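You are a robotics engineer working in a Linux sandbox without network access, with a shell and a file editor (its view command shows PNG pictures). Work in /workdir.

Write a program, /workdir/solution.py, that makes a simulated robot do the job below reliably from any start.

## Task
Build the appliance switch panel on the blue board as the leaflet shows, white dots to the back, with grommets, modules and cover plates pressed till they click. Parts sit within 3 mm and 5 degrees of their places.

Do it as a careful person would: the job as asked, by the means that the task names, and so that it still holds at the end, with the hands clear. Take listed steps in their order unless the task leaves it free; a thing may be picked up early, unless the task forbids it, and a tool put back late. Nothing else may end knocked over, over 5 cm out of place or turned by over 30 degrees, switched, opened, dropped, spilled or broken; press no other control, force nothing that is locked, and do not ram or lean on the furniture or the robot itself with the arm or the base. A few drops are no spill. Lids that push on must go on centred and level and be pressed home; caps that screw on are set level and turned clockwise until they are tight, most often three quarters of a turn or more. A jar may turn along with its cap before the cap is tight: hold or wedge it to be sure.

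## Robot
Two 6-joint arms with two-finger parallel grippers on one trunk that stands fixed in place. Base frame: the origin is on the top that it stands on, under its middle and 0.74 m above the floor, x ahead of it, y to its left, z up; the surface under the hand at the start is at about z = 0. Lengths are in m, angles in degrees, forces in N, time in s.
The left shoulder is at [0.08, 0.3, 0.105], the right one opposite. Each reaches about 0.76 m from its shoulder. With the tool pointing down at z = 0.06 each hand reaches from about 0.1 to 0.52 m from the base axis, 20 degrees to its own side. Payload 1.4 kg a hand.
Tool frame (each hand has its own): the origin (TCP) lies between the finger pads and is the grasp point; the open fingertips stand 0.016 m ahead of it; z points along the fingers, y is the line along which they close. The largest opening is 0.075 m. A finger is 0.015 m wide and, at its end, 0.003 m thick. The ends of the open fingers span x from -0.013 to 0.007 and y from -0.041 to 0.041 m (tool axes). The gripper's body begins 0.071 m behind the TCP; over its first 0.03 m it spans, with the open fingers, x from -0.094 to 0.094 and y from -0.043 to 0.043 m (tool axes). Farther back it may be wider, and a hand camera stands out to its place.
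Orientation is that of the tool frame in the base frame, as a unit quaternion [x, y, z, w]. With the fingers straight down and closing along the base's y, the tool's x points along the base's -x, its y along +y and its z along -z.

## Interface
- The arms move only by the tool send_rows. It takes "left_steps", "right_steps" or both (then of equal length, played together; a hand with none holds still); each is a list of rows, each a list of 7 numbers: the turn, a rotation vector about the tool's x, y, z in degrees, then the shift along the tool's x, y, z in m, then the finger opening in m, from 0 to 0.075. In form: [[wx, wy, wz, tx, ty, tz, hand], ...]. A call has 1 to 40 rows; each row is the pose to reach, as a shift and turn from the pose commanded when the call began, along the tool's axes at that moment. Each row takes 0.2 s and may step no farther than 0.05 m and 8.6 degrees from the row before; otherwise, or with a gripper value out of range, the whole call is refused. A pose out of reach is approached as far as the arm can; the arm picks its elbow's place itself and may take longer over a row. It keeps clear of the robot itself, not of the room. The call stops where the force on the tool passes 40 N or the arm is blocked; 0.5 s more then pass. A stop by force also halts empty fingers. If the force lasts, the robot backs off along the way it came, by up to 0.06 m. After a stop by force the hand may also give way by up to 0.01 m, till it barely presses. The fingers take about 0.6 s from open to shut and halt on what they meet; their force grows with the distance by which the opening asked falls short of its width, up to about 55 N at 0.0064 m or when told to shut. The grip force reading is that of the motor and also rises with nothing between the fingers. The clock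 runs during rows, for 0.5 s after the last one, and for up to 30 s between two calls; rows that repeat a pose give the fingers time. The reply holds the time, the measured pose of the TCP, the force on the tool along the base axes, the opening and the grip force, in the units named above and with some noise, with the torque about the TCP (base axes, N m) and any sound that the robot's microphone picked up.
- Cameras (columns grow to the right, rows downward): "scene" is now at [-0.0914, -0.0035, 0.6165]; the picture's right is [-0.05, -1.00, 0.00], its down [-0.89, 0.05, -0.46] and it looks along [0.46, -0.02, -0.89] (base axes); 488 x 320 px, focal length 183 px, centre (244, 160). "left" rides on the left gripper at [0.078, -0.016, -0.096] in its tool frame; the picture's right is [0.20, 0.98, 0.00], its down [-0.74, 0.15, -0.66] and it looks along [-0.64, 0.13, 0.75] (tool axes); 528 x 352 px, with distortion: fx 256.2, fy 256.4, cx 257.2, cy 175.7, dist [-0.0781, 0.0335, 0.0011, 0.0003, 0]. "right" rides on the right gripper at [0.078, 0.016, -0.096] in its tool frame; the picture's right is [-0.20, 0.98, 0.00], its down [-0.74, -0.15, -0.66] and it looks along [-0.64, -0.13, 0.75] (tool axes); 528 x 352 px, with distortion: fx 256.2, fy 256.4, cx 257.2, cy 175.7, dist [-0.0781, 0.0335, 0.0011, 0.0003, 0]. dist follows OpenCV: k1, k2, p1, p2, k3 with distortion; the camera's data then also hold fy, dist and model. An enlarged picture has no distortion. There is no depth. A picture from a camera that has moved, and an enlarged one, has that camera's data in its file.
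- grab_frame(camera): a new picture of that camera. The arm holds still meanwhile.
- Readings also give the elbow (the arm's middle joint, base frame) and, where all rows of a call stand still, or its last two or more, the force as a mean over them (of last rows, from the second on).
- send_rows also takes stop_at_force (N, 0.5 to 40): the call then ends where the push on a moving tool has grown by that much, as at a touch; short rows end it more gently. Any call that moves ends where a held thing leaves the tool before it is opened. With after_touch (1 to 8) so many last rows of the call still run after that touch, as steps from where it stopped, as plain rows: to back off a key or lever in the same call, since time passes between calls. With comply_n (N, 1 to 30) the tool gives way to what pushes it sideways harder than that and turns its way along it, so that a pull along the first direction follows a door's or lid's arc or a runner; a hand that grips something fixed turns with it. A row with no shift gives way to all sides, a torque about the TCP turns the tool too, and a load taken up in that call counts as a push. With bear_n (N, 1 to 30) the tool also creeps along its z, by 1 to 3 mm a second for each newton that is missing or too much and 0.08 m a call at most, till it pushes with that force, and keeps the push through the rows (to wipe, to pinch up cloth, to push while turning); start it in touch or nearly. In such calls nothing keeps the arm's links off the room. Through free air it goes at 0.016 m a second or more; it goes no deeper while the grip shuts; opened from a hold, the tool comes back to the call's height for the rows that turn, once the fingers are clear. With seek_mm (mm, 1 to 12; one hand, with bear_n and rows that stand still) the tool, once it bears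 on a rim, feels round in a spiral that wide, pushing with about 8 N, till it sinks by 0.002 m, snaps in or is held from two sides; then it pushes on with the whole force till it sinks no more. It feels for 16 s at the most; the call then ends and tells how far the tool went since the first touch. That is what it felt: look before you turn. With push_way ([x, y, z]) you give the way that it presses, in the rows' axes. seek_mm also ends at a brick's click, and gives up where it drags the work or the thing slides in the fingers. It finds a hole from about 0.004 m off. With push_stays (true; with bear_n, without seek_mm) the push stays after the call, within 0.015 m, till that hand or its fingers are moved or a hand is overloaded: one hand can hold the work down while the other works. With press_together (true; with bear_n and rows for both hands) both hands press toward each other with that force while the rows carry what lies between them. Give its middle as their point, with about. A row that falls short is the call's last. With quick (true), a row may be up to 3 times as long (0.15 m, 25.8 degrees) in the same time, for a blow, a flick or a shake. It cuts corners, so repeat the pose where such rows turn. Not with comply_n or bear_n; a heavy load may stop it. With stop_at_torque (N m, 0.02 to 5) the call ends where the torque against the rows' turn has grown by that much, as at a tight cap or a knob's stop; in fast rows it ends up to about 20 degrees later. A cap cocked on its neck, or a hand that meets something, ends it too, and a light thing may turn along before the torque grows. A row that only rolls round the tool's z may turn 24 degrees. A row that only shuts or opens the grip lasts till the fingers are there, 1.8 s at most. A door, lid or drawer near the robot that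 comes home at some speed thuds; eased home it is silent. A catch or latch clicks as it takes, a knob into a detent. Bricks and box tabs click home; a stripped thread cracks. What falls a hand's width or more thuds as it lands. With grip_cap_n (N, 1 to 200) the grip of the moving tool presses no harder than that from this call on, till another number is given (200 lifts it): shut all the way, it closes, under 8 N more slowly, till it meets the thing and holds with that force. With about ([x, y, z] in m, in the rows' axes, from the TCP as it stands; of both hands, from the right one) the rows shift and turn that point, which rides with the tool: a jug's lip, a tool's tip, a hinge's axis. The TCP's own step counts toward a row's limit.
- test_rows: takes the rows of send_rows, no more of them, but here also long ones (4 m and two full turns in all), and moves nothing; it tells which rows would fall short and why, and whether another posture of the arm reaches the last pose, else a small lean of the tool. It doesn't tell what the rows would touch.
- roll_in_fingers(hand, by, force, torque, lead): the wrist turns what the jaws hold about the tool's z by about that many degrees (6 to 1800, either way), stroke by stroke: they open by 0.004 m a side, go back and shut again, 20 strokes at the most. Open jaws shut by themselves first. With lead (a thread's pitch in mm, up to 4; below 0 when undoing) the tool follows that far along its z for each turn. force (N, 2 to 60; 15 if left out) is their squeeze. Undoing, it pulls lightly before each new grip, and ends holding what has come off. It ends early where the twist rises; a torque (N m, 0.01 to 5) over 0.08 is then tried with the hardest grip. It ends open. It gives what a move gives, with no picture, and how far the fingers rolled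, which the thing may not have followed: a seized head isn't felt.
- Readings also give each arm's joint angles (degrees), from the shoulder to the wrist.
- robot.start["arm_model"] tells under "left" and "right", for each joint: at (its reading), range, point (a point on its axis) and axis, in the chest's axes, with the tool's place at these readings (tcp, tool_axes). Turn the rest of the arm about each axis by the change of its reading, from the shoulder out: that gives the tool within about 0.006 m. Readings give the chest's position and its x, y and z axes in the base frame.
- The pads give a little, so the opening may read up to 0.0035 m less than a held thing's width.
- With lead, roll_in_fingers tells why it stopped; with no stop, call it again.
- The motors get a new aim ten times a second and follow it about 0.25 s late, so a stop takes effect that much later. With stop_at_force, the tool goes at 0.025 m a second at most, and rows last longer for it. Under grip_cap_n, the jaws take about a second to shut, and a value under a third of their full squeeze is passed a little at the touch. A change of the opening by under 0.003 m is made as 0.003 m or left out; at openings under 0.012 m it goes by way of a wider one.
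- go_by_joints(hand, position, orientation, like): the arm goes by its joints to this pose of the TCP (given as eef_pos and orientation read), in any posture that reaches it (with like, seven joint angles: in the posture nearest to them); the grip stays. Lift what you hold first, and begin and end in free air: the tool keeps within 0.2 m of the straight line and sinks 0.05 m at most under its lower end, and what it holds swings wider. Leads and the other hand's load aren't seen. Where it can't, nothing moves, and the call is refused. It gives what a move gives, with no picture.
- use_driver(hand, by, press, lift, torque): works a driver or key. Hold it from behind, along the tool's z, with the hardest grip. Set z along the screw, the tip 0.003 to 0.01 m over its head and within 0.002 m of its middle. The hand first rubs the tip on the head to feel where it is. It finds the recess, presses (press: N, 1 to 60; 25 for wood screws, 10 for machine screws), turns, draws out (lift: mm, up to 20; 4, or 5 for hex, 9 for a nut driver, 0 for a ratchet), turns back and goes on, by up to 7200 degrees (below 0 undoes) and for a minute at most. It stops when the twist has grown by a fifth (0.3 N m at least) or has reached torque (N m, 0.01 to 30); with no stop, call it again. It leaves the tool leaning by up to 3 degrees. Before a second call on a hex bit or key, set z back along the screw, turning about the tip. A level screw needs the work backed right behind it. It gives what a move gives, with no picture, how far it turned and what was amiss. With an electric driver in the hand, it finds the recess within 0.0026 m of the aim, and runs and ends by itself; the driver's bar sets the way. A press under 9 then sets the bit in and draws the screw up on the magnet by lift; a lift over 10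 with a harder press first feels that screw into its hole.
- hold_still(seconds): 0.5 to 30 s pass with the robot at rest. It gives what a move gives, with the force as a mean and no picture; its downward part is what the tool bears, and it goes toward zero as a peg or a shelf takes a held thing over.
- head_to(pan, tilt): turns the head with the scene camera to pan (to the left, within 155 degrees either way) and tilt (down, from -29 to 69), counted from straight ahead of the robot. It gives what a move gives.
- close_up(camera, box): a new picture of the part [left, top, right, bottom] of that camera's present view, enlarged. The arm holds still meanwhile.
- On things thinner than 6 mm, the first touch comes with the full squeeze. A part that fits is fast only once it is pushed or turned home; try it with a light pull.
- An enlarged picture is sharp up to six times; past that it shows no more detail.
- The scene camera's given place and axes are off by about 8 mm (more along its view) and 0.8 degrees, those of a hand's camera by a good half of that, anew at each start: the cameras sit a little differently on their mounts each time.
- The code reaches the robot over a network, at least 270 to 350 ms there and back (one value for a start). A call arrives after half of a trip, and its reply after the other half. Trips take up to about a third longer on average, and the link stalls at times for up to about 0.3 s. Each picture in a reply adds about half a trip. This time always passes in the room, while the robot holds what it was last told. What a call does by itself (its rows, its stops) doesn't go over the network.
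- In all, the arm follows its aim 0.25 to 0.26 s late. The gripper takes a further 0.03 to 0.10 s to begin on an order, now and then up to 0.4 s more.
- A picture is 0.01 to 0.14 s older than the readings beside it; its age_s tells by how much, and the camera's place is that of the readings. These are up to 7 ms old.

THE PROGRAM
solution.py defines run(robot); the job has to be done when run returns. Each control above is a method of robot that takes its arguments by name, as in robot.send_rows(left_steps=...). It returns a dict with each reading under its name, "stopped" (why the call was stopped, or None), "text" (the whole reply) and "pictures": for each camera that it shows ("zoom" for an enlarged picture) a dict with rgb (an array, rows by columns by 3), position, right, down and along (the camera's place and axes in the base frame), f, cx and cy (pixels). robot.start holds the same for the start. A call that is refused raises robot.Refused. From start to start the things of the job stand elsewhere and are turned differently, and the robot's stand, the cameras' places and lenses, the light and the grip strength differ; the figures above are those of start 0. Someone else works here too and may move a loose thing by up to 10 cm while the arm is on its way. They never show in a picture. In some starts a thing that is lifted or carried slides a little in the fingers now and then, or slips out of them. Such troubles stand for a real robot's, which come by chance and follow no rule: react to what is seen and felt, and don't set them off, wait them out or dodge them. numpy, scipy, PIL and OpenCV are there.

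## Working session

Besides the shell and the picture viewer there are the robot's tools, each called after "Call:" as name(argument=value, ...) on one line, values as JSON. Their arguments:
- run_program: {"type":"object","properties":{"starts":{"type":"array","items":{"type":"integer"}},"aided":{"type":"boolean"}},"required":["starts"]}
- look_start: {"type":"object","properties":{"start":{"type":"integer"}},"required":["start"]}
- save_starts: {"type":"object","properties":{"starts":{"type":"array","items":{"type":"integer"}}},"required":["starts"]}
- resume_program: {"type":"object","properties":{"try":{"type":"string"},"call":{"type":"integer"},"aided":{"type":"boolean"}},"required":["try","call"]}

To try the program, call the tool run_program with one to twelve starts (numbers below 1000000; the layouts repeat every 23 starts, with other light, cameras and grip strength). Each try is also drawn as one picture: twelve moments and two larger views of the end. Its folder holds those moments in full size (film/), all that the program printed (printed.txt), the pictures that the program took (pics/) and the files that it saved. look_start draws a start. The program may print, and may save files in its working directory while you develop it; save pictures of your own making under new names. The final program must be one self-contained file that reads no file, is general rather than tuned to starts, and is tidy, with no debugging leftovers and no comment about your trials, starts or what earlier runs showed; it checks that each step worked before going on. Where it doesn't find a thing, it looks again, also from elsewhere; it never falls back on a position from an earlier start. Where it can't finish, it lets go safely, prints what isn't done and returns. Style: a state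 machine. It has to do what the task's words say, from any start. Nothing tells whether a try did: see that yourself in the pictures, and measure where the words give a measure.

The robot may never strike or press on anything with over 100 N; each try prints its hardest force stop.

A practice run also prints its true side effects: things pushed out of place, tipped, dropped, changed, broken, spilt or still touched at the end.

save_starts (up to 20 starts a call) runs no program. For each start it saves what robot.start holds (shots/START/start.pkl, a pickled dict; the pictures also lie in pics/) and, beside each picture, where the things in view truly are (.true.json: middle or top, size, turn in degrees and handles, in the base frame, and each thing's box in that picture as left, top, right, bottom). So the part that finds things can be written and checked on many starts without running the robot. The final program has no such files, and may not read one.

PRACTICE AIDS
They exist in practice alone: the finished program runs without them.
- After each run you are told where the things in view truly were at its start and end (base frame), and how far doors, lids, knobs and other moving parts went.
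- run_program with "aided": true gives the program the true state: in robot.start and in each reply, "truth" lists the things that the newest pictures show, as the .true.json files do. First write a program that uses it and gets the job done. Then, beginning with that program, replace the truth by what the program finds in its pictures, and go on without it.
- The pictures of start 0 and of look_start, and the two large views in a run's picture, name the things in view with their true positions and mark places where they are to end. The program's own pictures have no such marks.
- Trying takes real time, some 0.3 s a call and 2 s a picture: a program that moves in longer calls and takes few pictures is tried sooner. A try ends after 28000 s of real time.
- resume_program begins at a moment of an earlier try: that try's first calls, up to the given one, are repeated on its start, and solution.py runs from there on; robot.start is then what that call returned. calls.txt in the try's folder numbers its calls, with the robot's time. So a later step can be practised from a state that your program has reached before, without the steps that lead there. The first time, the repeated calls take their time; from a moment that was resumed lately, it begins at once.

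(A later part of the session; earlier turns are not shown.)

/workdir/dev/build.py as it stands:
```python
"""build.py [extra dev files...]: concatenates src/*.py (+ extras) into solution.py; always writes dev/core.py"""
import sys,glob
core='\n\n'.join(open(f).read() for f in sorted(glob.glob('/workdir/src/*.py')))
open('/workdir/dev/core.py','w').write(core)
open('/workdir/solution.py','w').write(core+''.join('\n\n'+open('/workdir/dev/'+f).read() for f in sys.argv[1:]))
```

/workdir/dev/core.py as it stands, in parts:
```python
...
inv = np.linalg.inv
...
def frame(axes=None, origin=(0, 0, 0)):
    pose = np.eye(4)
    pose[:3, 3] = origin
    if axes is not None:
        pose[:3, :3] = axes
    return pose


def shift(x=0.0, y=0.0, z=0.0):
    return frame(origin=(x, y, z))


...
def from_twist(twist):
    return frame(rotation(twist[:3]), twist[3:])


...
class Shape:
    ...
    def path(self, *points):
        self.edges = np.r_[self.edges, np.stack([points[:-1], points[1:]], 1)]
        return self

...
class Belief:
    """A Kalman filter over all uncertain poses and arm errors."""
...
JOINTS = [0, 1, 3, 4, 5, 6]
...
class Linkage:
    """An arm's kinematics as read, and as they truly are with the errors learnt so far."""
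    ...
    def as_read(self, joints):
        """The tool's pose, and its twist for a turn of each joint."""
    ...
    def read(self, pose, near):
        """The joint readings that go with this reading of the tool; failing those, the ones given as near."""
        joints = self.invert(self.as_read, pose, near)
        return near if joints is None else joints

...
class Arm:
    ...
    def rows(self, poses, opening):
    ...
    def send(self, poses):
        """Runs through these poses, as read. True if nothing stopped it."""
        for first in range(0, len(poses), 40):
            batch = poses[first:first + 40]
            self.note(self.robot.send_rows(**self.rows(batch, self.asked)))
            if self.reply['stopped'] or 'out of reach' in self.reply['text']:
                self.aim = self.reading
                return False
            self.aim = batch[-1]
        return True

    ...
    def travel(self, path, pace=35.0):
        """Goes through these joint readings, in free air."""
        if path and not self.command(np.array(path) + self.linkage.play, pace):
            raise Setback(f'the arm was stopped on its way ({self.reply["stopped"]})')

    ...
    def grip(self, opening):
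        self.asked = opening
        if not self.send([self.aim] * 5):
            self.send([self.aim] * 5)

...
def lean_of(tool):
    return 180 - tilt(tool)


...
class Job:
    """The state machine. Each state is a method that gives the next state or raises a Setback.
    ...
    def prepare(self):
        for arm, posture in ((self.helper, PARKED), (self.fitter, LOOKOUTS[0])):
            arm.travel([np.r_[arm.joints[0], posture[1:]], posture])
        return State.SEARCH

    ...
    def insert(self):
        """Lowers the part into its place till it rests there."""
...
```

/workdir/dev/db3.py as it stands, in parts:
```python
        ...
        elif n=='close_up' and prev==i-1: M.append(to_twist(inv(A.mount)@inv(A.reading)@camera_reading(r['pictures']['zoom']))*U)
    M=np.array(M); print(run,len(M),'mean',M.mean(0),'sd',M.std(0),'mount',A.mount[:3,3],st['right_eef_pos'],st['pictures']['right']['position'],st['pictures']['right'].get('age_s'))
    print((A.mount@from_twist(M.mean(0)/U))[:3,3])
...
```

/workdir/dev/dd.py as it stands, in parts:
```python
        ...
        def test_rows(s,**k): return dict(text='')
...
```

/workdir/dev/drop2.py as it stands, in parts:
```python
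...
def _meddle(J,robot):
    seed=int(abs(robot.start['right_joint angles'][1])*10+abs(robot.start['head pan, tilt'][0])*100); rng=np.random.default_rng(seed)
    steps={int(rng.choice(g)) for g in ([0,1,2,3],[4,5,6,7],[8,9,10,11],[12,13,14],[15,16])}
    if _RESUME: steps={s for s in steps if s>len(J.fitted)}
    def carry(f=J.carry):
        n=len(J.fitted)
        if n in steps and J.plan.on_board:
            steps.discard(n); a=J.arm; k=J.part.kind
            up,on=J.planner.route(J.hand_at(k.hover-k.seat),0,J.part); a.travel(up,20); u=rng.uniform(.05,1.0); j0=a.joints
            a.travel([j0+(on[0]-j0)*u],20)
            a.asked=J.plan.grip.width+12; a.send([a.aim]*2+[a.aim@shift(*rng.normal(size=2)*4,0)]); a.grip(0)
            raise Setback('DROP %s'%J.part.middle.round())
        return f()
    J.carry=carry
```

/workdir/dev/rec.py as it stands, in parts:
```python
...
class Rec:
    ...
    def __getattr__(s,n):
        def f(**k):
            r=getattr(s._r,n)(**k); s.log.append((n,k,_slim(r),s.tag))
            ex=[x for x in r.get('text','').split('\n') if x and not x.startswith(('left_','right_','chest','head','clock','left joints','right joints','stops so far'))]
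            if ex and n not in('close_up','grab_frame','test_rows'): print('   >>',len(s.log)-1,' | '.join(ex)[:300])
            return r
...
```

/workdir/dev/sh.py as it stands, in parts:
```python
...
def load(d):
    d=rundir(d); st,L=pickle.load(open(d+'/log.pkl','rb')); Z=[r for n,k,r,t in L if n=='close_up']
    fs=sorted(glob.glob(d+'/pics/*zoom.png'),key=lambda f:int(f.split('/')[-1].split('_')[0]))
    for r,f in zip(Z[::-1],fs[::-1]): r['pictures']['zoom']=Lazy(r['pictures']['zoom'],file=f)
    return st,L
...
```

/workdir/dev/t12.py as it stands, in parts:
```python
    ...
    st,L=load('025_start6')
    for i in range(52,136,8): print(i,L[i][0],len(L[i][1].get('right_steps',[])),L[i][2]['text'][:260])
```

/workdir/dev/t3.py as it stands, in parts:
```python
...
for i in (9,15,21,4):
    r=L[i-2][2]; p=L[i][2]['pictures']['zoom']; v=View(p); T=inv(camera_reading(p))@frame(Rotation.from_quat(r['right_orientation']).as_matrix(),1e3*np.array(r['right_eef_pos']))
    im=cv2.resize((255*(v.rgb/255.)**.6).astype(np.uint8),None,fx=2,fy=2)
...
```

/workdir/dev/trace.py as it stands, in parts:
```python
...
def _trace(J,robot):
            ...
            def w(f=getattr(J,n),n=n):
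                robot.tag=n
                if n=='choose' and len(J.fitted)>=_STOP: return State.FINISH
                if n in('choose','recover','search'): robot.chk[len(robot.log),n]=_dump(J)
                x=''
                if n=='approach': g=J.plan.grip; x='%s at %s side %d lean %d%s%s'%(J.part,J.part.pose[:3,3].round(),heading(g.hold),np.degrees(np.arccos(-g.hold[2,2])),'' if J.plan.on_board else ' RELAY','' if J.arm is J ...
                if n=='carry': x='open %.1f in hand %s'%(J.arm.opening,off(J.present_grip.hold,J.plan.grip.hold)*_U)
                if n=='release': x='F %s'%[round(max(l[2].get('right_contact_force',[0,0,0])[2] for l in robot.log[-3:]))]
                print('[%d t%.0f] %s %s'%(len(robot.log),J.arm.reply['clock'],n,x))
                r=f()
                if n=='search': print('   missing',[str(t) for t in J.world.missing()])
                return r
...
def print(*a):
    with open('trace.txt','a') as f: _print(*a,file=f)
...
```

Call:
run_program(starts=[23,3,9,15])

```text
start 23: the program ran to its end; ended at 2877 s after 3002 calls; force stops 0; side effects: none; picture: runs/030_start23/film.png
truly, at the start (base frame, m): blue mounting board middle [0.323, -0.138, 0.033], turned -93.0 degrees; grid yoke middle [0.131, 0.005, 0.004], turned -109.0 degrees; grid yoke middle [0.287, 0.116, 0.004], turned -114.0 degrees; brown fuse carrier middle [0.158, -0.27, 0.011], turned -90.0 degrees; black fuse carrier middle [0.151, -0.201, 0.011], turned -94.0 degrees; red fuse carrier middle [0.227, -0.284, 0.011], turned -89.0 degrees; brass cover plate middle [0.406, 0.078, 0.008], turned -84.0 degrees; cable grommet middle [0.5, -0.19, 0.008], turned -88.0 degrees; brass cover plate middle [0.496, 0.121, 0.008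], turned -90.0 degrees; red switch module middle [0.401, -0.344, 0.019], turned -95.0 degrees; green switch module middle [0.293, -0.283, 0.019], turned -110.0 degrees; blue switch module middle [0.475, -0.418, 0.019], turned -118.0 degrees; yellow switch module middle [0.286, -0.397, 0.019], turned -88.0 degrees; grey blank module middle [0.405, -0.278, 0.018], turned -84.0 degrees; white fuse module middle [0.336, -0.347, 0.018], turned -92.0 degrees; white fuse module middle [0.373, -0.428, 0.018], turned -101.0 degrees
truly, at the end (base frame, m): blue mounting board middle [0.323, -0.138, 0.033], turned -93.0 degrees; grid yoke middle [0.131, 0.005, 0.004], turned -109.0 degrees; grid yoke middle [0.287, 0.116, 0.004], turned -114.0 degrees; brown fuse carrier middle [0.158, -0.27, 0.011], turned -90.0 degrees; black fuse carrier middle [0.151, -0.201, 0.011], turned -94.0 degrees; red fuse carrier middle [0.227, -0.284, 0.011], turned -89.0 degrees; cable grommet middle [0.123, -0.366, 0.008], turned -76.0 degrees; brass cover plate middle [0.406, 0.078, 0.008], turned -84.0 degrees; cable grommet middle [0.363, -0.14, 0.026], turned -116.0 degrees; brass cover plate middle [0.496, 0.121, 0.008], turned -90.0 degrees; red switch module middle [0.401, -0.344, 0.019], turned -95.0 degrees; green switch module middle [0.293, -0.283, 0.019], turned -110.0 degrees; blue switch module middle [0.475, -0.418, 0.019], turned -118.0 degrees; yellow switch module middle [0.286, -0.397, 0.019], turned -88.0 degrees; grey blank module middle [0.405, -0.278, 0.018], turned -84.0 degrees; white fuse module middle [0.336, -0.347, 0.018], turned -92.0 degrees
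fitted 1 calls 3002

start 3: the program ran to its end; ended at 2223 s after 775 calls; force stops 0; side effects: none; picture: runs/030_start3/film.png
truly, at the start (base frame, m): blue mounting board middle [0.339, -0.136, 0.033], turned -88.0 degrees; grid yoke middle [0.104, -0.018, 0.004], turned -108.0 degrees; grid yoke middle [0.264, 0.082, 0.004], turned -86.0 degrees; black fuse carrier middle [0.175, -0.161, 0.011], turned -104.0 degrees; red fuse carrier middle [0.217, -0.317, 0.011], turned -113.0 degrees; brass cover plate middle [0.398, 0.078, 0.008], turned -86.0 degrees; cable grommet middle [0.404, -0.278, 0.008], turned -113.0 degrees; brass cover plate middle [0.488, 0.093, 0.008], turned -85.0 degrees; red switch module middle [0.477, -0.339, 0.019], turned -65.0 degrees; green switch module middle [0.322, -0.271, 0.019], turned -96.0 degrees; blue switch module middle [0.501, -0.414, 0.019], turned -61.0 degrees; yellow switch module middle [0.319, -0.392, 0.019], turned -114.0 degrees; grey blank module middle [0.391, -0.325, 0.018], turned -88.0 degrees; white fuse module middle [0.298, -0.321, 0.018], turned -75.0 degrees; white fuse module middle [0.406, -0.377, 0.018], turned -109.0 degrees; white fuse module middle [0.335, -0.442, 0.018], turned -89.0 degrees
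truly, at the end (base frame, m): blue mounting board middle [0.339, -0.136, 0.033], turned -88.0 degrees; grid yoke middle [0.104, -0.018, 0.004], turned -108.0 degrees; grid yoke middle [0.264, 0.082, 0.004], turned -86.0 degrees; brown fuse carrier middle [0.235, -0.387, 0.011], turned -55.0 degrees; black fuse carrier middle [0.175, -0.161, 0.011], turned -104.0 degrees; red fuse carrier middle [0.217, -0.317, 0.011], turned -113.0 degrees; cable grommet middle [0.379, -0.134, 0.026], turned 20.0 degrees; brass cover plate middle [0.398, 0.078, 0.008], turned -86.0 degrees; cable grommet middle [0.299, -0.137, 0.026], turned 82.0 degrees; brass cover plate middle [0.488, 0.093, 0.008], turned -85.0 degrees; red switch module middle [0.477, -0.339, 0.019], turned -65.0 degrees; green switch module middle [0.322, -0.271, 0.019], turned -96.0 degrees; blue switch module middle [0.501, -0.414, 0.019], turned -61.0 degrees; yellow switch module middle [0.319, -0.392, 0.019], turned -114.0 degrees; grey blank module middle [0.391, -0.325, 0.018], turned -88.0 degrees; white fuse module middle [0.298, -0.321, 0.018], turned -75.0 degrees
fitted 2 calls 775

start 9: the program ran to its end; ended at 3004 s after 1554 calls; force stops 0; side effects: none; picture: runs/030_start9/film.png
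truly, at the start (base frame, m): blue mounting board middle [0.284, -0.142, 0.033], turned -85.0 degrees; grid yoke middle [0.171, 0.079, 0.004], turned -108.0 degrees; grid yoke middle [0.281, 0.106, 0.004], turned -93.0 degrees; black fuse carrier middle [0.24, -0.283, 0.011], turned -85.0 degrees; cable grommet middle [0.192, -0.487, 0.008], turned -92.0 degrees; brass cover plate middle [0.406, 0.1, 0.008], turned -97.0 degrees; cable grommet middle [0.433, -0.15, 0.008], turned -90.0 degrees; brass cover plate middle [0.537, 0.079, 0.008], turned -92.0 degrees; red switch module middle [0.419, -0.334, 0.019], turned -73.0 degrees; green switch module middle [0.445, -0.196, 0.019], turned -101.0 degrees; blue switch module middle [0.334, -0.504, 0.019], turned -85.0 degrees; yellow switch module middle [0.318, -0.4, 0.019], turned -95.0 degrees; grey blank module middle [0.379, -0.284, 0.018], turned -89.0 degrees; white fuse module middle [0.305, -0.323, 0.018], turned -93.0 degrees; white fuse module middle [0.399, -0.415, 0.018], turned -96.0 degrees; white fuse module middle [0.29, -0.445, 0.018], turned -87.0 degrees
truly, at the end (base frame, m): blue mounting board middle [0.284, -0.142, 0.033], turned -85.0 degrees; brown fuse carrier middle [0.242, -0.131, 0.078], turned -85.0 degrees; black fuse carrier middle [0.245, -0.159, 0.078], turned -85.0 degrees; red fuse carrier middle [0.247, -0.187, 0.078], turned 95.0 degrees; brass cover plate middle [0.324, -0.138, 0.064], turned -86.0 degrees; brass cover plate middle [0.244, -0.145, 0.064], turned -86.0 degrees; red switch module middle [0.32, -0.096, 0.063], turned -86.0 degrees; green switch module middle [0.323, -0.124, 0.063], turned -86.0 degrees; blue switch module middle [0.325, -0.152, 0.063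], turned -85.0 degrees; yellow switch module middle [0.327, -0.18, 0.063], turned -85.0 degrees; grey blank module middle [0.241, -0.103, 0.062], turned -85.0 degrees; white fuse module middle [0.243, -0.131, 0.062], turned -85.0 degrees; white fuse module middle [0.248, -0.187, 0.062], turned -85.0 degrees; white fuse module middle [0.245, -0.159, 0.062], turned -85.0 degrees; walnut parquet block middle [0.23, 0.3, 0.009], turned -90.0 degrees; black sample frame middle [0.326, 0.54, 0.018], turned -90.0 degrees
fitted 17 calls 1554

start 15: the program ran to its end; ended at 2669 s after 1310 calls; force stops 0; side effects: none; picture: runs/030_start15/film.png
truly, at the start (base frame, m): blue mounting board middle [0.316, -0.14, 0.033], turned -86.0 degrees; grid yoke middle [0.213, 0.119, 0.004], turned -101.0 degrees; grid yoke middle [0.307, 0.091, 0.004], turned -84.0 degrees; brown fuse carrier middle [0.141, -0.267, 0.011], turned -128.0 degrees; black fuse carrier middle [0.136, -0.193, 0.011], turned -101.0 degrees; brass cover plate middle [0.41, 0.062, 0.008], turned -93.0 degrees; cable grommet middle [0.481, -0.211, 0.008], turned -87.0 degrees; brass cover plate middle [0.49, 0.075, 0.008], turned -90.0 degrees; red switch module middle [0.404, -0.333, 0.019], turned -86.0 degrees; green switch module middle [0.32, -0.279, 0.019], turned -87.0 degrees; blue switch module middle [0.412, -0.453, 0.019], turned -86.0 degrees; yellow switch module middle [0.32, -0.39, 0.019], turned -95.0 degrees; grey blank module middle [0.383, -0.285, 0.018], turned -90.0 degrees; white fuse module middle [0.324, -0.34, 0.018], turned -82.0 degrees; white fuse module middle [0.421, -0.406, 0.018], turned -79.0 degrees; white fuse module middle [0.328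, -0.456, 0.018], turned -103.0 degrees
truly, at the end (base frame, m): blue mounting board middle [0.315, -0.139, 0.033], turned -86.0 degrees; grid yoke middle [0.355, -0.136, 0.06], turned -86.0 degrees; grid yoke middle [0.275, -0.142, 0.06], turned -86.0 degrees; brown fuse carrier middle [0.274, -0.128, 0.078], turned -86.0 degrees; black fuse carrier middle [0.276, -0.156, 0.078], turned 95.0 degrees; red fuse carrier middle [0.277, -0.184, 0.078], turned -86.0 degrees; brass cover plate middle [0.461, -0.071, 0.016], turned -74.0 degrees; brass cover plate middle [0.49, 0.076, 0.008], turned -90.0 degrees; red switch module middle [0.352, -0.094, 0.063], turned -87.0 degrees; green switch module middle [0.354, -0.122, 0.063], turned -86.0 degrees; blue switch module middle [0.356, -0.15, 0.063], turned -86.0 degrees; yellow switch module middle [0.357, -0.178, 0.063], turned -86.0 degrees; grey blank module middle [0.272, -0.1, 0.062], turned -86.0 degrees; white fuse module middle [0.274, -0.128, 0.062], turned -86.0 degrees; white fuse module middle [0.278, -0.183, 0.062], turned -86.0 degrees; white fuse module middle [0.276, -0.155, 0.062], turned -86.0 degrees
fitted 15 calls 1310
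```

```bash
cd /workdir/dev; for s in 23 3; do echo == $s; python3 brief.py 030:$s | cut -c1-900 | head -12; done
```

```text
== 23
 0:pre 2:sea
200 black grommet at [ 118. -365. 0.] side -75 lean 19 RELAY <>> 203 OOR: row 2 (row 2: the arm would meet the robot's body; short by 0.007 m and 0.0 degrees)> <APPROACH: the fingers meet something at the black grommet> 204:rec 205:sea
348 black grommet at [ 493. -185. -0.] side 119 c(o25 x0.9 z-0.4 r1) 361:ali... 369:ins (-0.2 0.2 1.3) SNAP F15 529:hun <L534 1.85 37,-254,11 t108> <L541 1.50 43,-277,15 t119> <L548 2.22 118,-364,8 t0> <L555 2.41 118,-364,8 t0> <L561 1.83 85,-289,9 t120> <L568 2.25 120,-364,11 t1> 571:sea
643 black grommet at [ 119. -364. 2.] side -75 lean 19 RELAY FALLEN t0 w27 pick20 put20 ->t0 [330. 30.] <>> 646 OOR: row 1 (row 1: the arm would meet the robot's body; short by 0.004 m and 0.0 degrees)> <APPROACH: the fingers meet something at the black grommet> 647:rec 648:sea
896 black grommet at [ 118. -365. 1.] side -60 lean 44 RELAY FALLEN t1 w27 pick45 put45 ->t0 [ 210. -480.] <APPROACH: the fingers meet something at the black grommet> 902:rec 903:sea 903:hun <L909 1.80 41,-256,8 t111> <L916 1.47 30,-260,11 t62> <L923 2.42 118,-364,8 t0> <L930 2.52 118,-364,8 t0> <L936 1.75 84,-282,8 t116> <L943 2.55 117,-363,8 t0> 946:sea
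1089 black grommet at [ 118. -364. 0.] side -149 lean 37 RELAY <>> 1094 OOR: row 4 (row 4: the arm would meet the robot's body; short by 0.007 m and 0.0 degrees)> <APPROACH: the fingers meet something at the black grommet> 1095:rec 1096:sea 1096:hun <L1102 1.77 46,-260,14 t113> <L1109 1.85 20,-285,20 t110> <L1116 2.41 118,-364,8 t0> <L1123 2.51 118,-364,8 t0> <L1129 1.79 45,-259,10 t112> <L1136 2.54 118,-364,7 t0> 1139:sea
1282 black grommet at [ 118. -364. 0.] side -120 lean 29 RELAY <>> 1285 OOR: row 2 (row 2: the arm would meet the robot's body; short by 0.005 m and 0.0 degrees)> <APPROACH: the fingers meet something at the black grommet> 1286:rec 1287:sea 1287:hun <L1293 1.75 47,-260,16 t114> <L1300 1.81 20,-286,20 t113> <L1307 2.44 118,-364,8 t0> <L1314 2.53 118,-364,8 t0> <L1320 1.78 44,-258,9 t114> <L1327 2.53 118,-364,7 t0> 1330:sea
1472 black grommet at [ 118. -364. 0.] side -75 lean 29 RELAY <>> 1475 OOR: row 3 (row 3: the arm would meet the robot's body; short by 0.004 m and 0.0 degrees)> <>> 1477 OOR: row 1 (row 1: the arm would meet the robot's body; short by 0.004 m and 0.0 degrees)> <APPROACH: the fingers meet something at the black grommet> 1478:rec 1479:sea 1479:hun <L1485 1.75 85,-297,10 t116> <L1492 1.62 85,-231,15 t108> <L1499 2.45 118,-364,8 t0> <L1506 2.52 118,-364,8 t1> <L1512 1.79 85,-288,10 t115> <L1519 2.53 118,-363,7 t0> 1522:sea
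1665 black grommet at [ 118. -364. 0.] side 119 lean 44 RELAY <>> 1668 OOR: row 4 (row 4: the arm would meet the robot's body; short by 0.005 m and 0.0 degrees)> <>> 1670 OOR: row 1 (row 1: the arm would meet the robot's body; short by 0.005 m and 0.0 degrees)> <APPROACH: the fingers meet something at the black grommet> 1671:rec 1672:sea 1672:hun <L1678 1.76 47,-260,13 t114> <L1685 1.82 19,-287,15 t113> <L1692 2.43 118,-364,8 t0> <L1699 2.54 118,-364,8 t0> <L1705 1.77 87,-311,13 t115> <L1712 2.53 118,-364,8 t0> 1715:sea
1857 black grommet at [ 118. -364. 0.] side -120 lean 29 RELAY <>> 1860 OOR: row 4 (row 4: the arm would meet the robot's body; short by 0.007 m and 0.0 degrees)> <>> 1862 OOR: row 1 (row 1: the arm would meet the robot's body; short by 0.005 m and 0.0 degrees)> <APPROACH: the fingers meet something at the black grommet> 1863:rec 1864:sea 1864:hun <L1870 1.81 86,-311,11 t115> <L1876 1.42 353,-293,11 t113> <L1883 2.48 118,-364,8 t0> <L1890 2.51 118,-364,8 t0> <L1896 1.76 46,-260,11 t114> <L1903 2.54 118,-364,8 t0> 1906:sea 2050:hun <L2055 1.82 42,-258,8 t108> <L2062 1.54 16,-282,16 t72> <L2069 2.43 118,-364,8 t0> <L2076 2.52 118,-364,8 t0> <L2082 1.78 45,-258,12 t109> <L2089 2.53 118,-364,8 t0> 2092:sea 2238:hun <L2243 1.81 85,-292,8 t120> <L2249 1.29 338,-268,12 t113> <L2256 2.33 118,-364,8 t0> <L2263 2.37 118,-364,8 t0> <L2269 1.85 86,-290,9 t120> <L2276 2.26 120,-364,10 t1> 2279:sea 24
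2797 black grommet at [ 118. -364. 0.] side 135 lean 50 RELAY <APPROACH: the fingers meet something at the black grommet> 2803:rec 2804:sea 2804:hun <L2810 1.76 87,-311,12 t116> <L2816 1.35 90,-285,6 t71> <L2823 2.46 119,-364,8 t0> <L2830 2.51 119,-364,8 t0> <L2836 1.57 88,-311,13 t117> <L2843 2.53 119,-364,7 t0> 2846:sea
2992 black grommet at [ 119. -364. 0.] side 180 lean 37 RELAY <>> 2995 OOR: row 2 (row 2: the arm would meet the robot's body; short by 0.004 m and 0.0 degrees)> <>> 2997 OOR: row 1 (row 1: the arm would meet the robot's body; short by 0.006 m and 0.0 degrees)> <APPROACH: the fingers meet something at the black grommet> 2998:rec 2999:sea 2999:giv 2999:let 2999:fin
== 3
 0:pre 2:sea
72 black grommet at [ 289. -493. -0.] c(o25 x0.8 z-0.7 r0) 88:ali.... 98:ins (0.1 0.0 0.9) SNAP F24
114 black grommet at [ 396. -273. -0.] <CARRY: DROP [ 356. -214. 93.]> 134:rec <RECOVER: the black grommet has slipped out> 135:sea 135:hun <L142 2.18 365,-277,6 t1> <L149 2.48 365,-275,6 t1> 152:sea
156 black grommet at [ 365. -276. -0.] c(o26 x-0.6 z-0.5 r0) 172:ali.... 182:ins (-0.3 0.6 0.8) SNAP F28
238 steel yoke at [ 92. -15. 0.] side -90 RELAY <APPROACH: there is no free way> 238:rec 239:sea
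278 steel yoke at [ 92. -15. 0.] side -90 lean 6 RELAY <APPROACH: there is no free way> 278:rec 279:sea 279:hun <L278 0.00> <L278 0.00> <L278 0.00> <L278 0.00> <L278 0.00> <L285 1.84 91,-15,3 t0> <L285 0.00> <L285 0.00> <L292 1.99 91,-15,2 t1> <L292 0.00> <L292 0.00> <L300 1.96 90,-15,2 t1> <L300 0.00> <L300 0.00> <L308 1.36 92,-277,24 t64> <L317 1.97 90,-12,0 t1> <L317 0.00> <L317 0.00> <L324 1.64 93,-15,6 t2> <L331 1.09 416,-599,20 t63> <L340 1.27 318,-605,22 t75> <L346 1.31 282,-138,65 t71> <L352 1.26 303,-604,21 t73> <L352 0.00> <L352 0.00> <L352 0.00> <L352 0.00> <L352 0.00> <L359 1.87 92,-14,3 t0> <L359 0.00> <L359 0.00> <L366 2.00 91,-14,2 t1> <L366 0.00> <L366 0.00> <L374 1.91 91,-14,2 t1> <L374 0.00> <L374 0.00> <L382 1.44 377,-165,57 t68> <L391 1.28 332,-173,66 t72> <L398 2.02 90,-13,2 t0> <L406 1.99 90,-11,0 t1> <L406 0.00> <L406 0.00> <L414 1.72 92,-14,4 t1> <L414 0.00> <L414
```

```bash
cd /workdir/dev; for s in 9 15; do echo == $s; python3 brief.py 030:$s | grep -E "FALLEN|DROP|<" | cut -c1-700 | head -24; done
```

```text
== 9
73 black grommet at [ 182. -490. 0.] c(o26 x0.3 z-0.3 r0) 89:ali... 99:ins (1.8 0.8 6.3) <INSERT: the black grommet has jammed> 105:rec 106:sea c(o26 x0.0 z0.0 r0) 109:ali... 114:ins (0.4 -0.6 1.6) SNAP F18
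130 black grommet at [ 421. -151. -0.] side 29 c(o25 x0.4 z-0.6 r1) 150:ali... 157:ins (1.4 2.1 6.0) <INSERT: the black grommet has jammed> 163:rec 164:sea c(o25 x0.0 z0.0 r0) 167:ali... 172:ins (-0.2 -0.1 1.4) SNAP F14
226 steel yoke at [269. 105. -0.] lean 6 <CARRY: DROP [ 234. -148. 99.]> 245:rec <RECOVER: the steel yoke has slipped out> 246:sea 246:hun <L252 1.63 231,-147,59 t0> <L259 1.36 280,-157,49 t88> <L266 1.78 231,-147,59 t0> <L273 1.74 231,-147,60 t0> 275:sea
283 steel yoke at [ 232. -147. 56.] RELAY FALLEN t0 w50 pick0 put0 ->t0 [270. 60.] c(o49 x-0.2 z0.0 r0) 297:set 309:sea 309:hun <L316 2.22 269,61,4 t0> <L323 2.16 269,60,4 t1> 326:sea
395 green switch at [ 434. -197. -0.] <CARRY: DROP [ 355. -137. 112.]> 415:rec <RECOVER: the green switch has slipped out> 416:sea 416:hun <L422 1.63 416,-44,13 t69> <L429 2.07 413,-45,13 t88> <L436 1.96 414,-44,11 t87> 438:sea
438 green switch at [396. -39. 11.] side 33 lean 89 RELAY FALLEN t87 w42 pick3 put45 ->t45 [303. 32.] c(o41 x-0.6 z1.1 r0) 455:set 471:sea 471:hun <L478 2.07 330,49,13 t85> <L485 2.08 331,49,12 t86> 487:sea
487 green switch at [316. 37. 11.] side 33 lean 89 RELAY FALLEN t86 w42 pick4 put45 ->t45 [319. 37.] c(o41 x0.1 z0.1 r1) 506:set 523:sea 523:hun <L530 1.91 339,36,12 t64> <L537 2.08 338,38,18 t63> 539:sea
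539 green switch at [322. 39. 9.] lean 59 RELAY FALLEN t63 w42 pick3 put45 ->t15 [322. 39.] c(o41 x-0.7 z-0.1 r1) 567:set 584:sea 584:hun <L591 2.02 320,39,17 t0> <L598 1.96 321,39,18 t0> 601:sea
759 grey blank at [ 366. -288. -0.] c(o39 x0.0 z0.0 r0) <>> 772 stopped in row 4 (right hand): the held thing left the tool> <CARRY: the arm was stopped on its way (stopped in row 4 (right hand): the held thing left the tool)> 773:rec <RECOVER: the grey blank has slipped out> 774:sea 774:hun <L780 1.95 394,-307,11 t86> <L787 2.23 394,-308,13 t86> 789:sea
789 grey blank at [ 392. -291. 12.] side 180 lean 59 RELAY FALLEN t86 w42 pick26 put45 ->t15 [270. -0.] c(o41 x0.9 z0.3 r1) 806:set 818:sea 818:hun <L825 2.12 271,0,15 t0> <L832 2.11 270,2,14 t0> 835:sea
882 white fuse at [ 293. -328. 0.] <CARRY: DROP [ 300. -303. 83.]> 900:rec <RECOVER: the white fuse has slipped out> 901:sea 901:hun <L907 2.23 292,-306,17 t0> <L914 2.23 293,-307,17 t0> 917:sea
1087 brown carrier at [ 158. -359. -0.] side 180 lean 19 c(o28 x1.7 z0.4 r0) 1105:ali.. c(o28 x0.0 z0.0 r0) 1111:ali... 1116:ins (-0.3 0.3 -0.4) F5 <>> 1128 stopped in row 3 (right hand): the held thing left the tool> (-0.5 0.2 0.2)
1171 red carrier at [ 252. -401. -0.] THUD <CARRY: DROP [ 264. -216. 118.]> 1193:rec <RECOVER: the red carrier has slipped out> 1194:sea 1194:hun <L1200 0.56 76,-215,10 t35> <L1207 0.87 401,3,16 t132> <L1214 1.87 316,-356,11 t178> <L1221 1.96 317,-355,12 t179> 1223:sea
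1223 red carrier at [ 317. -355. 23.] lean 135 RELAY FALLEN t179 w28 pick44 put45 ->t90 [ 304. -355.] <APPROACH: the fingers meet something at the red carrier> 1229:rec 1230:sea
1230 red carrier at [ 317. -356. 23.] side 180 lean 135 RELAY FALLEN t180 w28 pick45 put45 ->t90 [ 306. -362.] c(o28 x-0.1 z1.6 r1) 1244:set 1250:sea 1250:hun <L1257 2.12 313,-362,7 t77> <L1264 2.14 316,-359,6 t68> 1266:sea
1266 red carrier at [ 306. -367. 5.] lean 44 RELAY FALLEN t76 w28 pick31 put45 ->t0 [ 330. -360.] c(o28 x0.8 z-0.2 r1) 1280:set 1291:sea 1291:hun <L1298 1.97 328,-359,11 t1> <L1305 2.05 329,-359,11 t1> 1308:sea
1345 brass cover at [394. 97. -0.] lean 18 <CARRY: DROP [364. -71. 113.]> 1369:rec <RECOVER: the brass cover has slipped out> 1370:sea 1370:hun <L1376 2.17 408,-61,16 t22> <L1383 2.07 409,-62,17 t22> 1385:sea
1385 brass cover at [406. -62. 11.] side 90 lean 18 RELAY FALLEN t22 w20 pick4 put18 ->t0 [330. 30.] c(o20 x0.6 z1.4 r0) 1401:set 1408:sea 1408:hun <L1415 2.05 330,28,7 t0> <L1422 2.18 330,28,7 t0> 1425:sea
== 15
169 steel yoke at [308. 92. 0.] lean 6 <CARRY: DROP [ 280. -130. 88.]> 195:rec <RECOVER: the steel yoke has slipped out> 196:sea 196:hun <L202 1.64 274,-129,52 t23> <L209 1.20 362,-28,60 t83> <L216 1.68 274,-129,53 t23> <L223 1.79 275,-129,53 t23> <L230 1.70 275,-129,53 t23> 232:sea
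232 steel yoke at [ 277. -129. 49.] side -90 lean 19 RELAY FALLEN t23 w15 pick15 put20 ->t0 [270. 60.] c(o14 x-0.2 z0.5 r1) 250:set 264:sea 264:hun <L271 2.01 271,61,3 t0> <L278 2.03 270,61,2 t1> 281:sea
323 red switch at [ 403. -332. -0.] <CARRY: DROP [ 371. -132. 116.]> 344:rec <RECOVER: the red switch has slipped out> 345:sea 345:hun <L351 1.76 531,-115,18 t0> <L358 1.83 530,-114,21 t3> 361:sea
540 grey blank at [ 383. -284. -0.] <CARRY: DROP [ 376. -267. 96.]> 557:rec <RECOVER: the grey blank has slipped out> 558:sea 558:hun <L564 2.20 245,-270,16 t0> <L571 2.23 246,-270,17 t0> 574:sea
657 white fuse at [ 328. -455. 0.] c(o35 x-0.9 z0.7 r0) 675:ali... 683:ins (-0.1 0.3 1.4) SNAP F22 <>> 701 stopped in row 5 (right hand): the held thing left the tool>
824 black carrier at [ 133. -191. -0.] side -90 <CARRY: DROP [ 198. -154. 98.]> 844:rec <RECOVER: the black carrier has slipped out> 845:sea 845:hun <L851 2.09 118,-209,9 t19> <L858 1.94 117,-216,9 t77> <L865 2.10 116,-215,8 t71> <L872 2.12 115,-215,6 t76> <L879 1.91 116,-216,8 t77> 881:sea
891 black carrier at [ 114. -227. 6.] side 180 lean 45 RELAY FALLEN t77 w28 pick32 put45 ->t0 [ 330. -270.] c(o28 x0.5 z-0.5 r0) 906:set <SET_DOWN: the hand cannot reach its place> 914:rec 915:sea 915:hun <L922 2.10 331,-273,13 t39> <L929 1.94 330,-271,16 t22> <L936 2.04 332,-270,14 t22> <L943 1.99 331,-270,16 t21> <L950 2.09 331,-272,14 t38> <L957 2.04 331,-269,14 t21> <L964 2.01 332,-270,14 t22> <L971 2.09 332,-273,13 t39> <L978 1.99 331,-270,12 t11> <L985 2.12 330,-269,10 t1> <L992 2.09 332,-273,13 t39> <L999 1.97 331,-267,14 t36> <L1006 2.11 331,-269,11 t2> <L1013 2.08 332,-273,13 t39> <L1020 1.98 331,-271,16 t21> <L1026 1.48 89,-281,15 t26> <L1033 2.07 334,-270,11 t14> <L1040 2.08 331,-
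1071 black carrier at [ 332. -271. -0.] c(o28 x0.0 z0.0 r0) 1088:ali.... 1099:ins (-0.7 -1.2 12.0) <INSERT: the black carrier has jammed> 1106:rec 1107:sea c(o28 x0.0 z0.0 r0) 1110:ali... 1115:ins (0.5 0.4 -0.0) F6 (0.3 -0.1 0.1)
1219 brass cover at [407. 66. -0.] lean 6 <CARRY: DROP [387. -63. 125.]> 1244:rec <RECOVER: the brass cover has slipped out> 1245:sea 1245:hun <L1251 1.84 460,-63,14 t173> <L1258 2.12 458,-63,15 t173> 1260:sea
1260 brass cover at [459. -64. 23.] side 180 lean 150 RELAY FALLEN t173 w59 pick36 put75 ->t75 [ 390. -416.] c(o58 x0.5 z1.0 r0) <CARRY: there is no free way> 1276:rec 1277:sea c(o58 x0.0 z0.0 r0) <CARRY: there is no free way> 1277:rec 1278:sea c(o58 x0.0 z0.0 r0) <CARRY: there is no free way> 1278:rec 1279:sea c(o58 x0.0 z0.0 r0) <CARRY: there is no free way> 1279:rec 1280:sea c(o58 x0.0 z0.0 r0) <CARRY: there is no free way> 1280:rec 1281:sea c(o58 x0.0 z0.0 r0) <CARRY: there is no free way> 1281:rec 1282:sea c(o58 x0.0 z0.0 r0) <CARRY: there is no free way> 1282:rec 1283:sea c(o58 x0.0 z0.0 r0) <CARRY: there is no free way> 1283:rec 1284:sea c(o58 x0.0 z0.0 r0) <CARRY: there is no free wa
```

```bash
cd /workdir/dev; export OMP_NUM_THREADS=1; cat sh.py | head -40; cat > /tmp/a.py <<'E'
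import sys; sys.path.insert(0,'/workdir/dev')
from dbg import *
st,L=load('030_start23')
for i in list(range(196,205))+list(range(640,648))+list(range(896,903))+list(range(1089,1096)):
    n,k,r,tag=L[i]
    if n=='send_rows': print(i,tag,len(k['right_steps']),'open',k['right_steps'][-1][-1],np.array(r['right_eef_pos'])*1e3,np.array(r['right_joint angles'])[JOINTS],r['right_contact_force'],r['stopped'],[x[:170] for x in r['text'].split('\n') if 'reach' in x])
    elif n=='test_rows': print(i,tag,'test',len(k['right_steps']),k['right_steps'][-1][-1],r['text'][:200].replace('\n','|'))
    else: print(i,n)
E
python3 /tmp/a.py; python3 sh.py 030:23 3 1 202 644 646 897 899 901
```

```text
"""sh.py run cols scale [tags or indices or a:b] -> pics/m.png"""
import sys,pickle,glob,numpy as np,cv2
from PIL import Image
def rundir(d): return sorted(glob.glob('/workdir/runs/*'))[-1] if d=='last' else sorted(glob.glob('/workdir/runs/'+(d.replace(':','_start') if ':' in d else d if '_' in d else d+'_*')))[-1]
class Lazy(dict):
    def __missing__(s,k):
        assert k=='rgb'; return np.array(Image.open(s['file']))[...,:3]
def load(d):
    d=rundir(d); st,L=pickle.load(open(d+'/log.pkl','rb')); Z=[r for n,k,r,t in L if n=='close_up']
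    fs=sorted(glob.glob(d+'/pics/*zoom.png'),key=lambda f:int(f.split('/')[-1].split('_')[0]))
    for r,f in zip(Z[::-1],fs[::-1]): r['pictures']['zoom']=Lazy(r['pictures']['zoom'],file=f)
    return st,L
def mont(ims,cols,k=1,out='m'):
    w,h=int(528*k),int(352*k); M=np.zeros((h*((len(ims)+cols-1)//cols),w*cols,3),np.uint8)
    for i,m in enumerate(ims): M[i//cols*h:][:h,i%cols*w:][:,:w]=cv2.resize(m,(w,h),interpolation=cv2.INTER_AREA if m.shape[1]>w else cv2.INTER_CUBIC)
    Image.fromarray(M).save(f'/workdir/pics/{out}.png')
if __name__=='__main__':
    st,L=load(sys.argv[1]); sel=sys.argv[4:]; ims=[]
    for i,(n,k,r,tag) in enumerate(L):
        if n=='close_up' and(tag in sel or str(i) in sel or any(':' in s and int(s.split(':')[0])<=i<int(s.split(':')[1]) for s in sel)):
            m=r['pictures']['zoom']['rgb'].copy(); cv2.putText(m,str(i),(4,22),0,.7,(255,0,255),2); ims.append(m)
    mont(ims,int(sys.argv[2]),float(sys.argv[3])); print(len(ims))
196 choose test 14 0.031 every row is in reach
197 choose test 14 0.039 every row is in reach
198 choose test 14 0.039 every row is in reach
199 choose test 14 0.039 every row is in reach
200 approach test 23 0.049 every row is in reach
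201 approach 14 open 0.039 [ 127.6 -388.5   65.5] [-62.7  -6.5 130.8  74.1  86.   10.6] [0.3, -0.1, 1.4] None []
202 close_up
203 approach 4 open 0.039 [ 126.8 -386.8   61.2] [-62.5  -6.4 131.8  73.2  86.2  10.6] [-0.3, 0.0, 1.0] None ["right hand out of reach, approached as far as the arm can: row 2 (row 2: the arm would meet the robot's body; short by 0.007 m and 0.0 degrees)"]
204 recover 3 open 0.039 [ 126.8 -386.8   61.2] [-62.5  -6.4 131.8  73.2  86.2  10.6] [-1.0, 0.2, 0.8] None []
640 choose test 14 0.039 every row is in reach
641 choose test 14 0.039 every row is in reach
642 choose test 14 0.039 every row is in reach
643 approach test 24 0.049 every row is in reach
644 approach 10 open 0.039 [ 128.4 -383.3   67.1] [-60.6  -6.6 130.9  75.   86.6  11.6] [1.8, -0.5, 1.3] None []
645 close_up
646 approach 4 open 0.039 [ 127.9 -383.    65.4] [-60.6  -6.6 131.3  74.6  86.7  11.7] [0.3, 0.1, -0.2] None ["right hand out of reach, approached as far as the arm can: row 1 (row 1: the arm would meet the robot's body; short by 0.004 m and 0.0 degrees)"]
647 recover 3 open 0.039 [ 127.9 -382.9   65.4] [-60.6  -6.6 131.3  74.6  86.7  11.6] [-0.3, -1.6, 0.0] None []
896 approach test 18 0.049 every row is in reach
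897 approach 4 open 0.038953070253442815 [ 140.  -400.7   52. ] [-54.9  23.5 117.4  83.   88.1   3. ] [0.0, -0.1, 1.5] None []
898 close_up
899 approach 5 open 0.038953070253442815 [ 130.5 -389.9   32.9] [-55.   24.5 122.2  77.8  88.4   2.2] [0.5, -0.7, 0.1] None []
900 close_up
901 approach 4 open 0.038953070253442815 [ 127.2 -383.6   24.8] [-54.8  23.  125.4  74.5  88.3   2.2] [-0.1, -7.6, 11.8] None []
902 recover 5 open 0.038953070253442815 [ 128.1 -385.3   25.2] [-54.9  23.  125.   74.6  88.3   2.2] [0.6, -1.7, 2.4] None []
1089 approach test 24 0.049 every row is in reach
1090 approach 12 open 0.039 [ 136.5 -395.3   62.2] [-54.6  14.1 121.1  81.1  88.    2.1] [0.7, -0.3, 1.4] None []
1091 close_up
1092 approach 5 open 0.039 [ 127.6 -386.5   40.1] [-55.1  14.8 126.4  75.3  88.5   1.9] [1.2, 0.3, 1.1] None []
1093 close_up
1094 approach 4 open 0.039 [ 121.7 -378.5   29.4] [-55.3  14.8 129.8  72.1  88.4   2. ] [0.3, 0.4, 0.5] None ["right hand out of reach, approached as far as the arm can: row 4 (row 4: the arm would meet the robot's body; short by 0.007 m and 0.0 degrees)"]
1095 recover 3 open 0.039 [ 121.7 -378.5   29.4] [-55.3  14.8 129.8  72.2  88.4   2. ] [-0.3, -0.9, 0.0] None []
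1
```

View /workdir/pics/m.png

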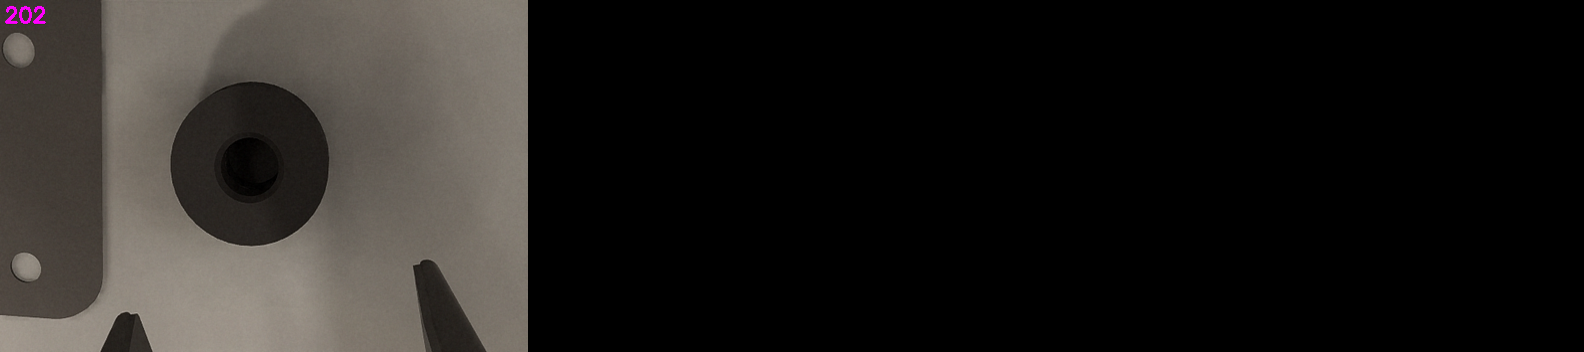

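```bash
cd /workdir/dev; export OMP_NUM_THREADS=1; cat > /tmp/a.py <<'E'
import sys; sys.path.insert(0,'/workdir/dev')
from dbg import *
st,L=load('030_start23')
lk=Linkage(st,'right',Belief())
def rd(r): return frame(Rotation.from_quat(r['right_orientation']).as_matrix(),1e3*np.array(r['right_eef_pos']))
aim=rd(st); near=lk.zero; T=[]
for i,(n,k,r,tag) in enumerate(L):
    if n not in('send_rows','test_rows') or 'right_steps' not in k: continue
    P=[aim@from_twist(np.r_[np.radians(x[:3]),1e3*np.array(x[3:6])]) for x in k['right_steps']]
    if n=='test_rows' and i<200 and i>150 and len(P)==14:
        print(i,k['right_steps'][0][-1],P[11][:3,3].round(),'lean %.0f'%lean_of(P[11]),r['text'][:150].replace('\n','|')) if i%4==0 else 0
        if 'every' in r['text']: T.append((i,P))
    if i==203:
        near=np.radians(r['right_joint angles'])[JOINTS]
        for p in [aim]+P: print('sent',p[:3,3].round(1),np.degrees(lk.read(p,near)).round(1))
        for j,Q in T[:2]:
            print('test',j)
            for p in Q[6:]: print('    ',p[:3,3].round(1),np.degrees(lk.read(p,near)).round(1))
    if n=='send_rows': aim=rd(r) if r['stopped'] or 'out of reach' in r['text'] else P[-1]
    if i>204: break
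print(np.degrees(lk.limits).round(), lk.base)
E
python3 /tmp/a.py; grep -n "test" /workdir/runs/030_start23/calls.txt | head -3
```

```text
152 0.031 [ 118. -368.   24.] lean 1 right hand would fall short: row 12 (row 12: the arm would meet the robot's body; short by 0.008 m and 0.0 degrees; another posture of the arm reaches
156 0.031 [ 125. -370.   23.] lean 19 right hand would fall short: row 11, 12, 13, 14 (row 11: the arm would meet the robot's body; short by 0.015 m and 0.0 degrees; no clear posture reach
160 0.031 [ 129. -360.   22.] lean 29 right hand would fall short: row 12 (row 12: the arm would meet the robot's body; short by 0.015 m and 0.0 degrees; another posture of the arm reaches
164 0.031 [ 117. -371.   24.] lean 9 every row is in reach
168 0.031 [ 127. -371.   22.] lean 29 right hand would fall short: row 12 (row 12: the arm would meet the robot's body; short by 0.015 m and 0.0 degrees; another posture of the arm reaches
172 0.031 [ 129. -356.   21.] lean 36 every row is in reach
176 0.031 [ 120. -376.   21.] lean 36 every row is in reach
180 0.031 [ 117. -374.   23.] lean 19 every row is in reach
184 0.031 [ 113. -377.   20.] lean 43 right hand would fall short: row 12 (row 12: the arm would meet the robot's body; short by 0.011 m and 0.0 degrees; another posture of the arm reaches
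188 0.031 [ 106. -374.   19.] lean 48 right hand would fall short: row 10, 11, 12, 13, 14 (row 10: the arm would meet the robot's body; short by 0.018 m and 1.0 degrees; no clear posture r
192 0.031 [ 120. -378.   19.] lean 49 every row is in reach
196 0.031 [ 116. -378.   19.] lean 49 every row is in reach
sent [ 127.2 -387.6   63.6] [-62.3  -6.3 131.2  73.8  86.3  10.6]
sent [ 125.5 -385.5   58.6] [-62.2  -6.2 132.4  72.6  86.5  10.4]
sent [ 123.8 -383.3   53.5] [-62.2  -6.1 133.7  71.5  86.6  10.2]
sent [ 122.1 -381.2   48.4] [-62.1  -5.9 134.9  70.3  86.8  10.1]
sent [ 120.4 -379.1   43.4] [-62.   -5.7 136.1  69.2  87.    9.9]
test 153
     [ 164.9 -434.3  141.3] [-60.8  -8.1 110.1  83.7  83.9  11.3]
     [ 146.8 -411.5  107.6] [-60.7  -2.4 117.2  83.7  85.8  11.9]
     [ 128.  -388.2   75.6] [-62.1  -7.1 128.9  76.7  86.3  10.6]
     [ 124.7 -384.4   59.6] [-62.4  -6.9 132.6  72.9  86.4  10.3]
     [ 121.5 -380.5   43.6] [-62.8  -6.4 136.2  68.8  86.5  10. ]
     [ 119.3 -373.4   22.8] [-62.3  -5.4 140.7  63.3  86.3  10.4]
     [ 122.7 -377.1   38.9] [-62.   -6.4 137.4  67.6  86.2  10.8]
     [ 126.  -380.8   54.9] [-61.6  -7.  133.9  71.7  86.1  11.1]
test 164
     [ 163.7 -430.1  141.3] [-62.3  -8.9 111.   84.8  85.7  25.7]
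     [ 143.5 -405.6  109.3] [-64.  -14.7 123.1  79.6  86.2  24. ]
     [ 123.  -380.9   77.4] [-66.6 -21.  134.7  74.5  86.6  21.4]
     [ 120.3 -377.9   61.4] [-67.1 -21.1 138.4  70.9  86.7  21. ]
     [ 117.7 -374.9   45.4] [-67.5 -20.9 142.1  67.1  86.8  20.5]
     [ 117.5 -371.2   23.6] [-67.1 -19.7 146.6  61.3  86.7  21. ]
     [ 120.3 -374.1   39.7] [-66.6 -20.4 143.1  65.4  86.6  21.5]
     [ 123.  -377.    55.7] [-66.1 -20.7 139.5  69.3  86.5  22. ]
[[-148.  173.]
 [ -88.  118.]
 [  30.  175.]
 [ -88.   88.]
 [   2.  178.]
 [-118.  118.]] [  59.9 -300.1    0. ]
3:3 7.9 s test_rows
20:20 35.0 s test_rows
29:29 46.5 s test_rows
```

```bash
cd /workdir; cat > dev/x1.py <<'E'
def run(robot):
    J=Job(robot); J.prepare(); a=J.arm; lk=a.linkage
    ex=lambda t:[x[22:150] for x in t.split('\n') if 'reach' in x or 'short' in x]
    for q in ([-62.3,-6.3,131.2,73.8,86.3,10.6],[-55,14.8,126.4,75.3,88.5,1.9]):
        T=lk.as_read(np.radians(q))[0]; up=T@shift(z=-30)
        P=[T@shift(z=z) for z in range(-10,41,5)]
        def tests(w):
            for op in (0,39,75): print(w,'now %.0f'%a.opening,'test',op,robot.test_rows(**a.rows([up]+P,op))['text'][:130])
        for op in (0,39,75):
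            a.asked=op; a.travel([np.radians([-60,0,95,85,86,10])]); a.grip(op); tests('far')
            a.travel([lk.read(up,np.radians(q))]); tests('near')
            for p in P[:9]:
                if not a.send([p]*2): break
            print('SEND',op,(inv(T)@a.reading)[:3,3].round(1),ex(a.reply['text']),a.reply['right_contact_force'])
            a.send([a.aim@shift(z=-20)])
E
python3 dev/build.py x1.py
```

```text
(no output)
```

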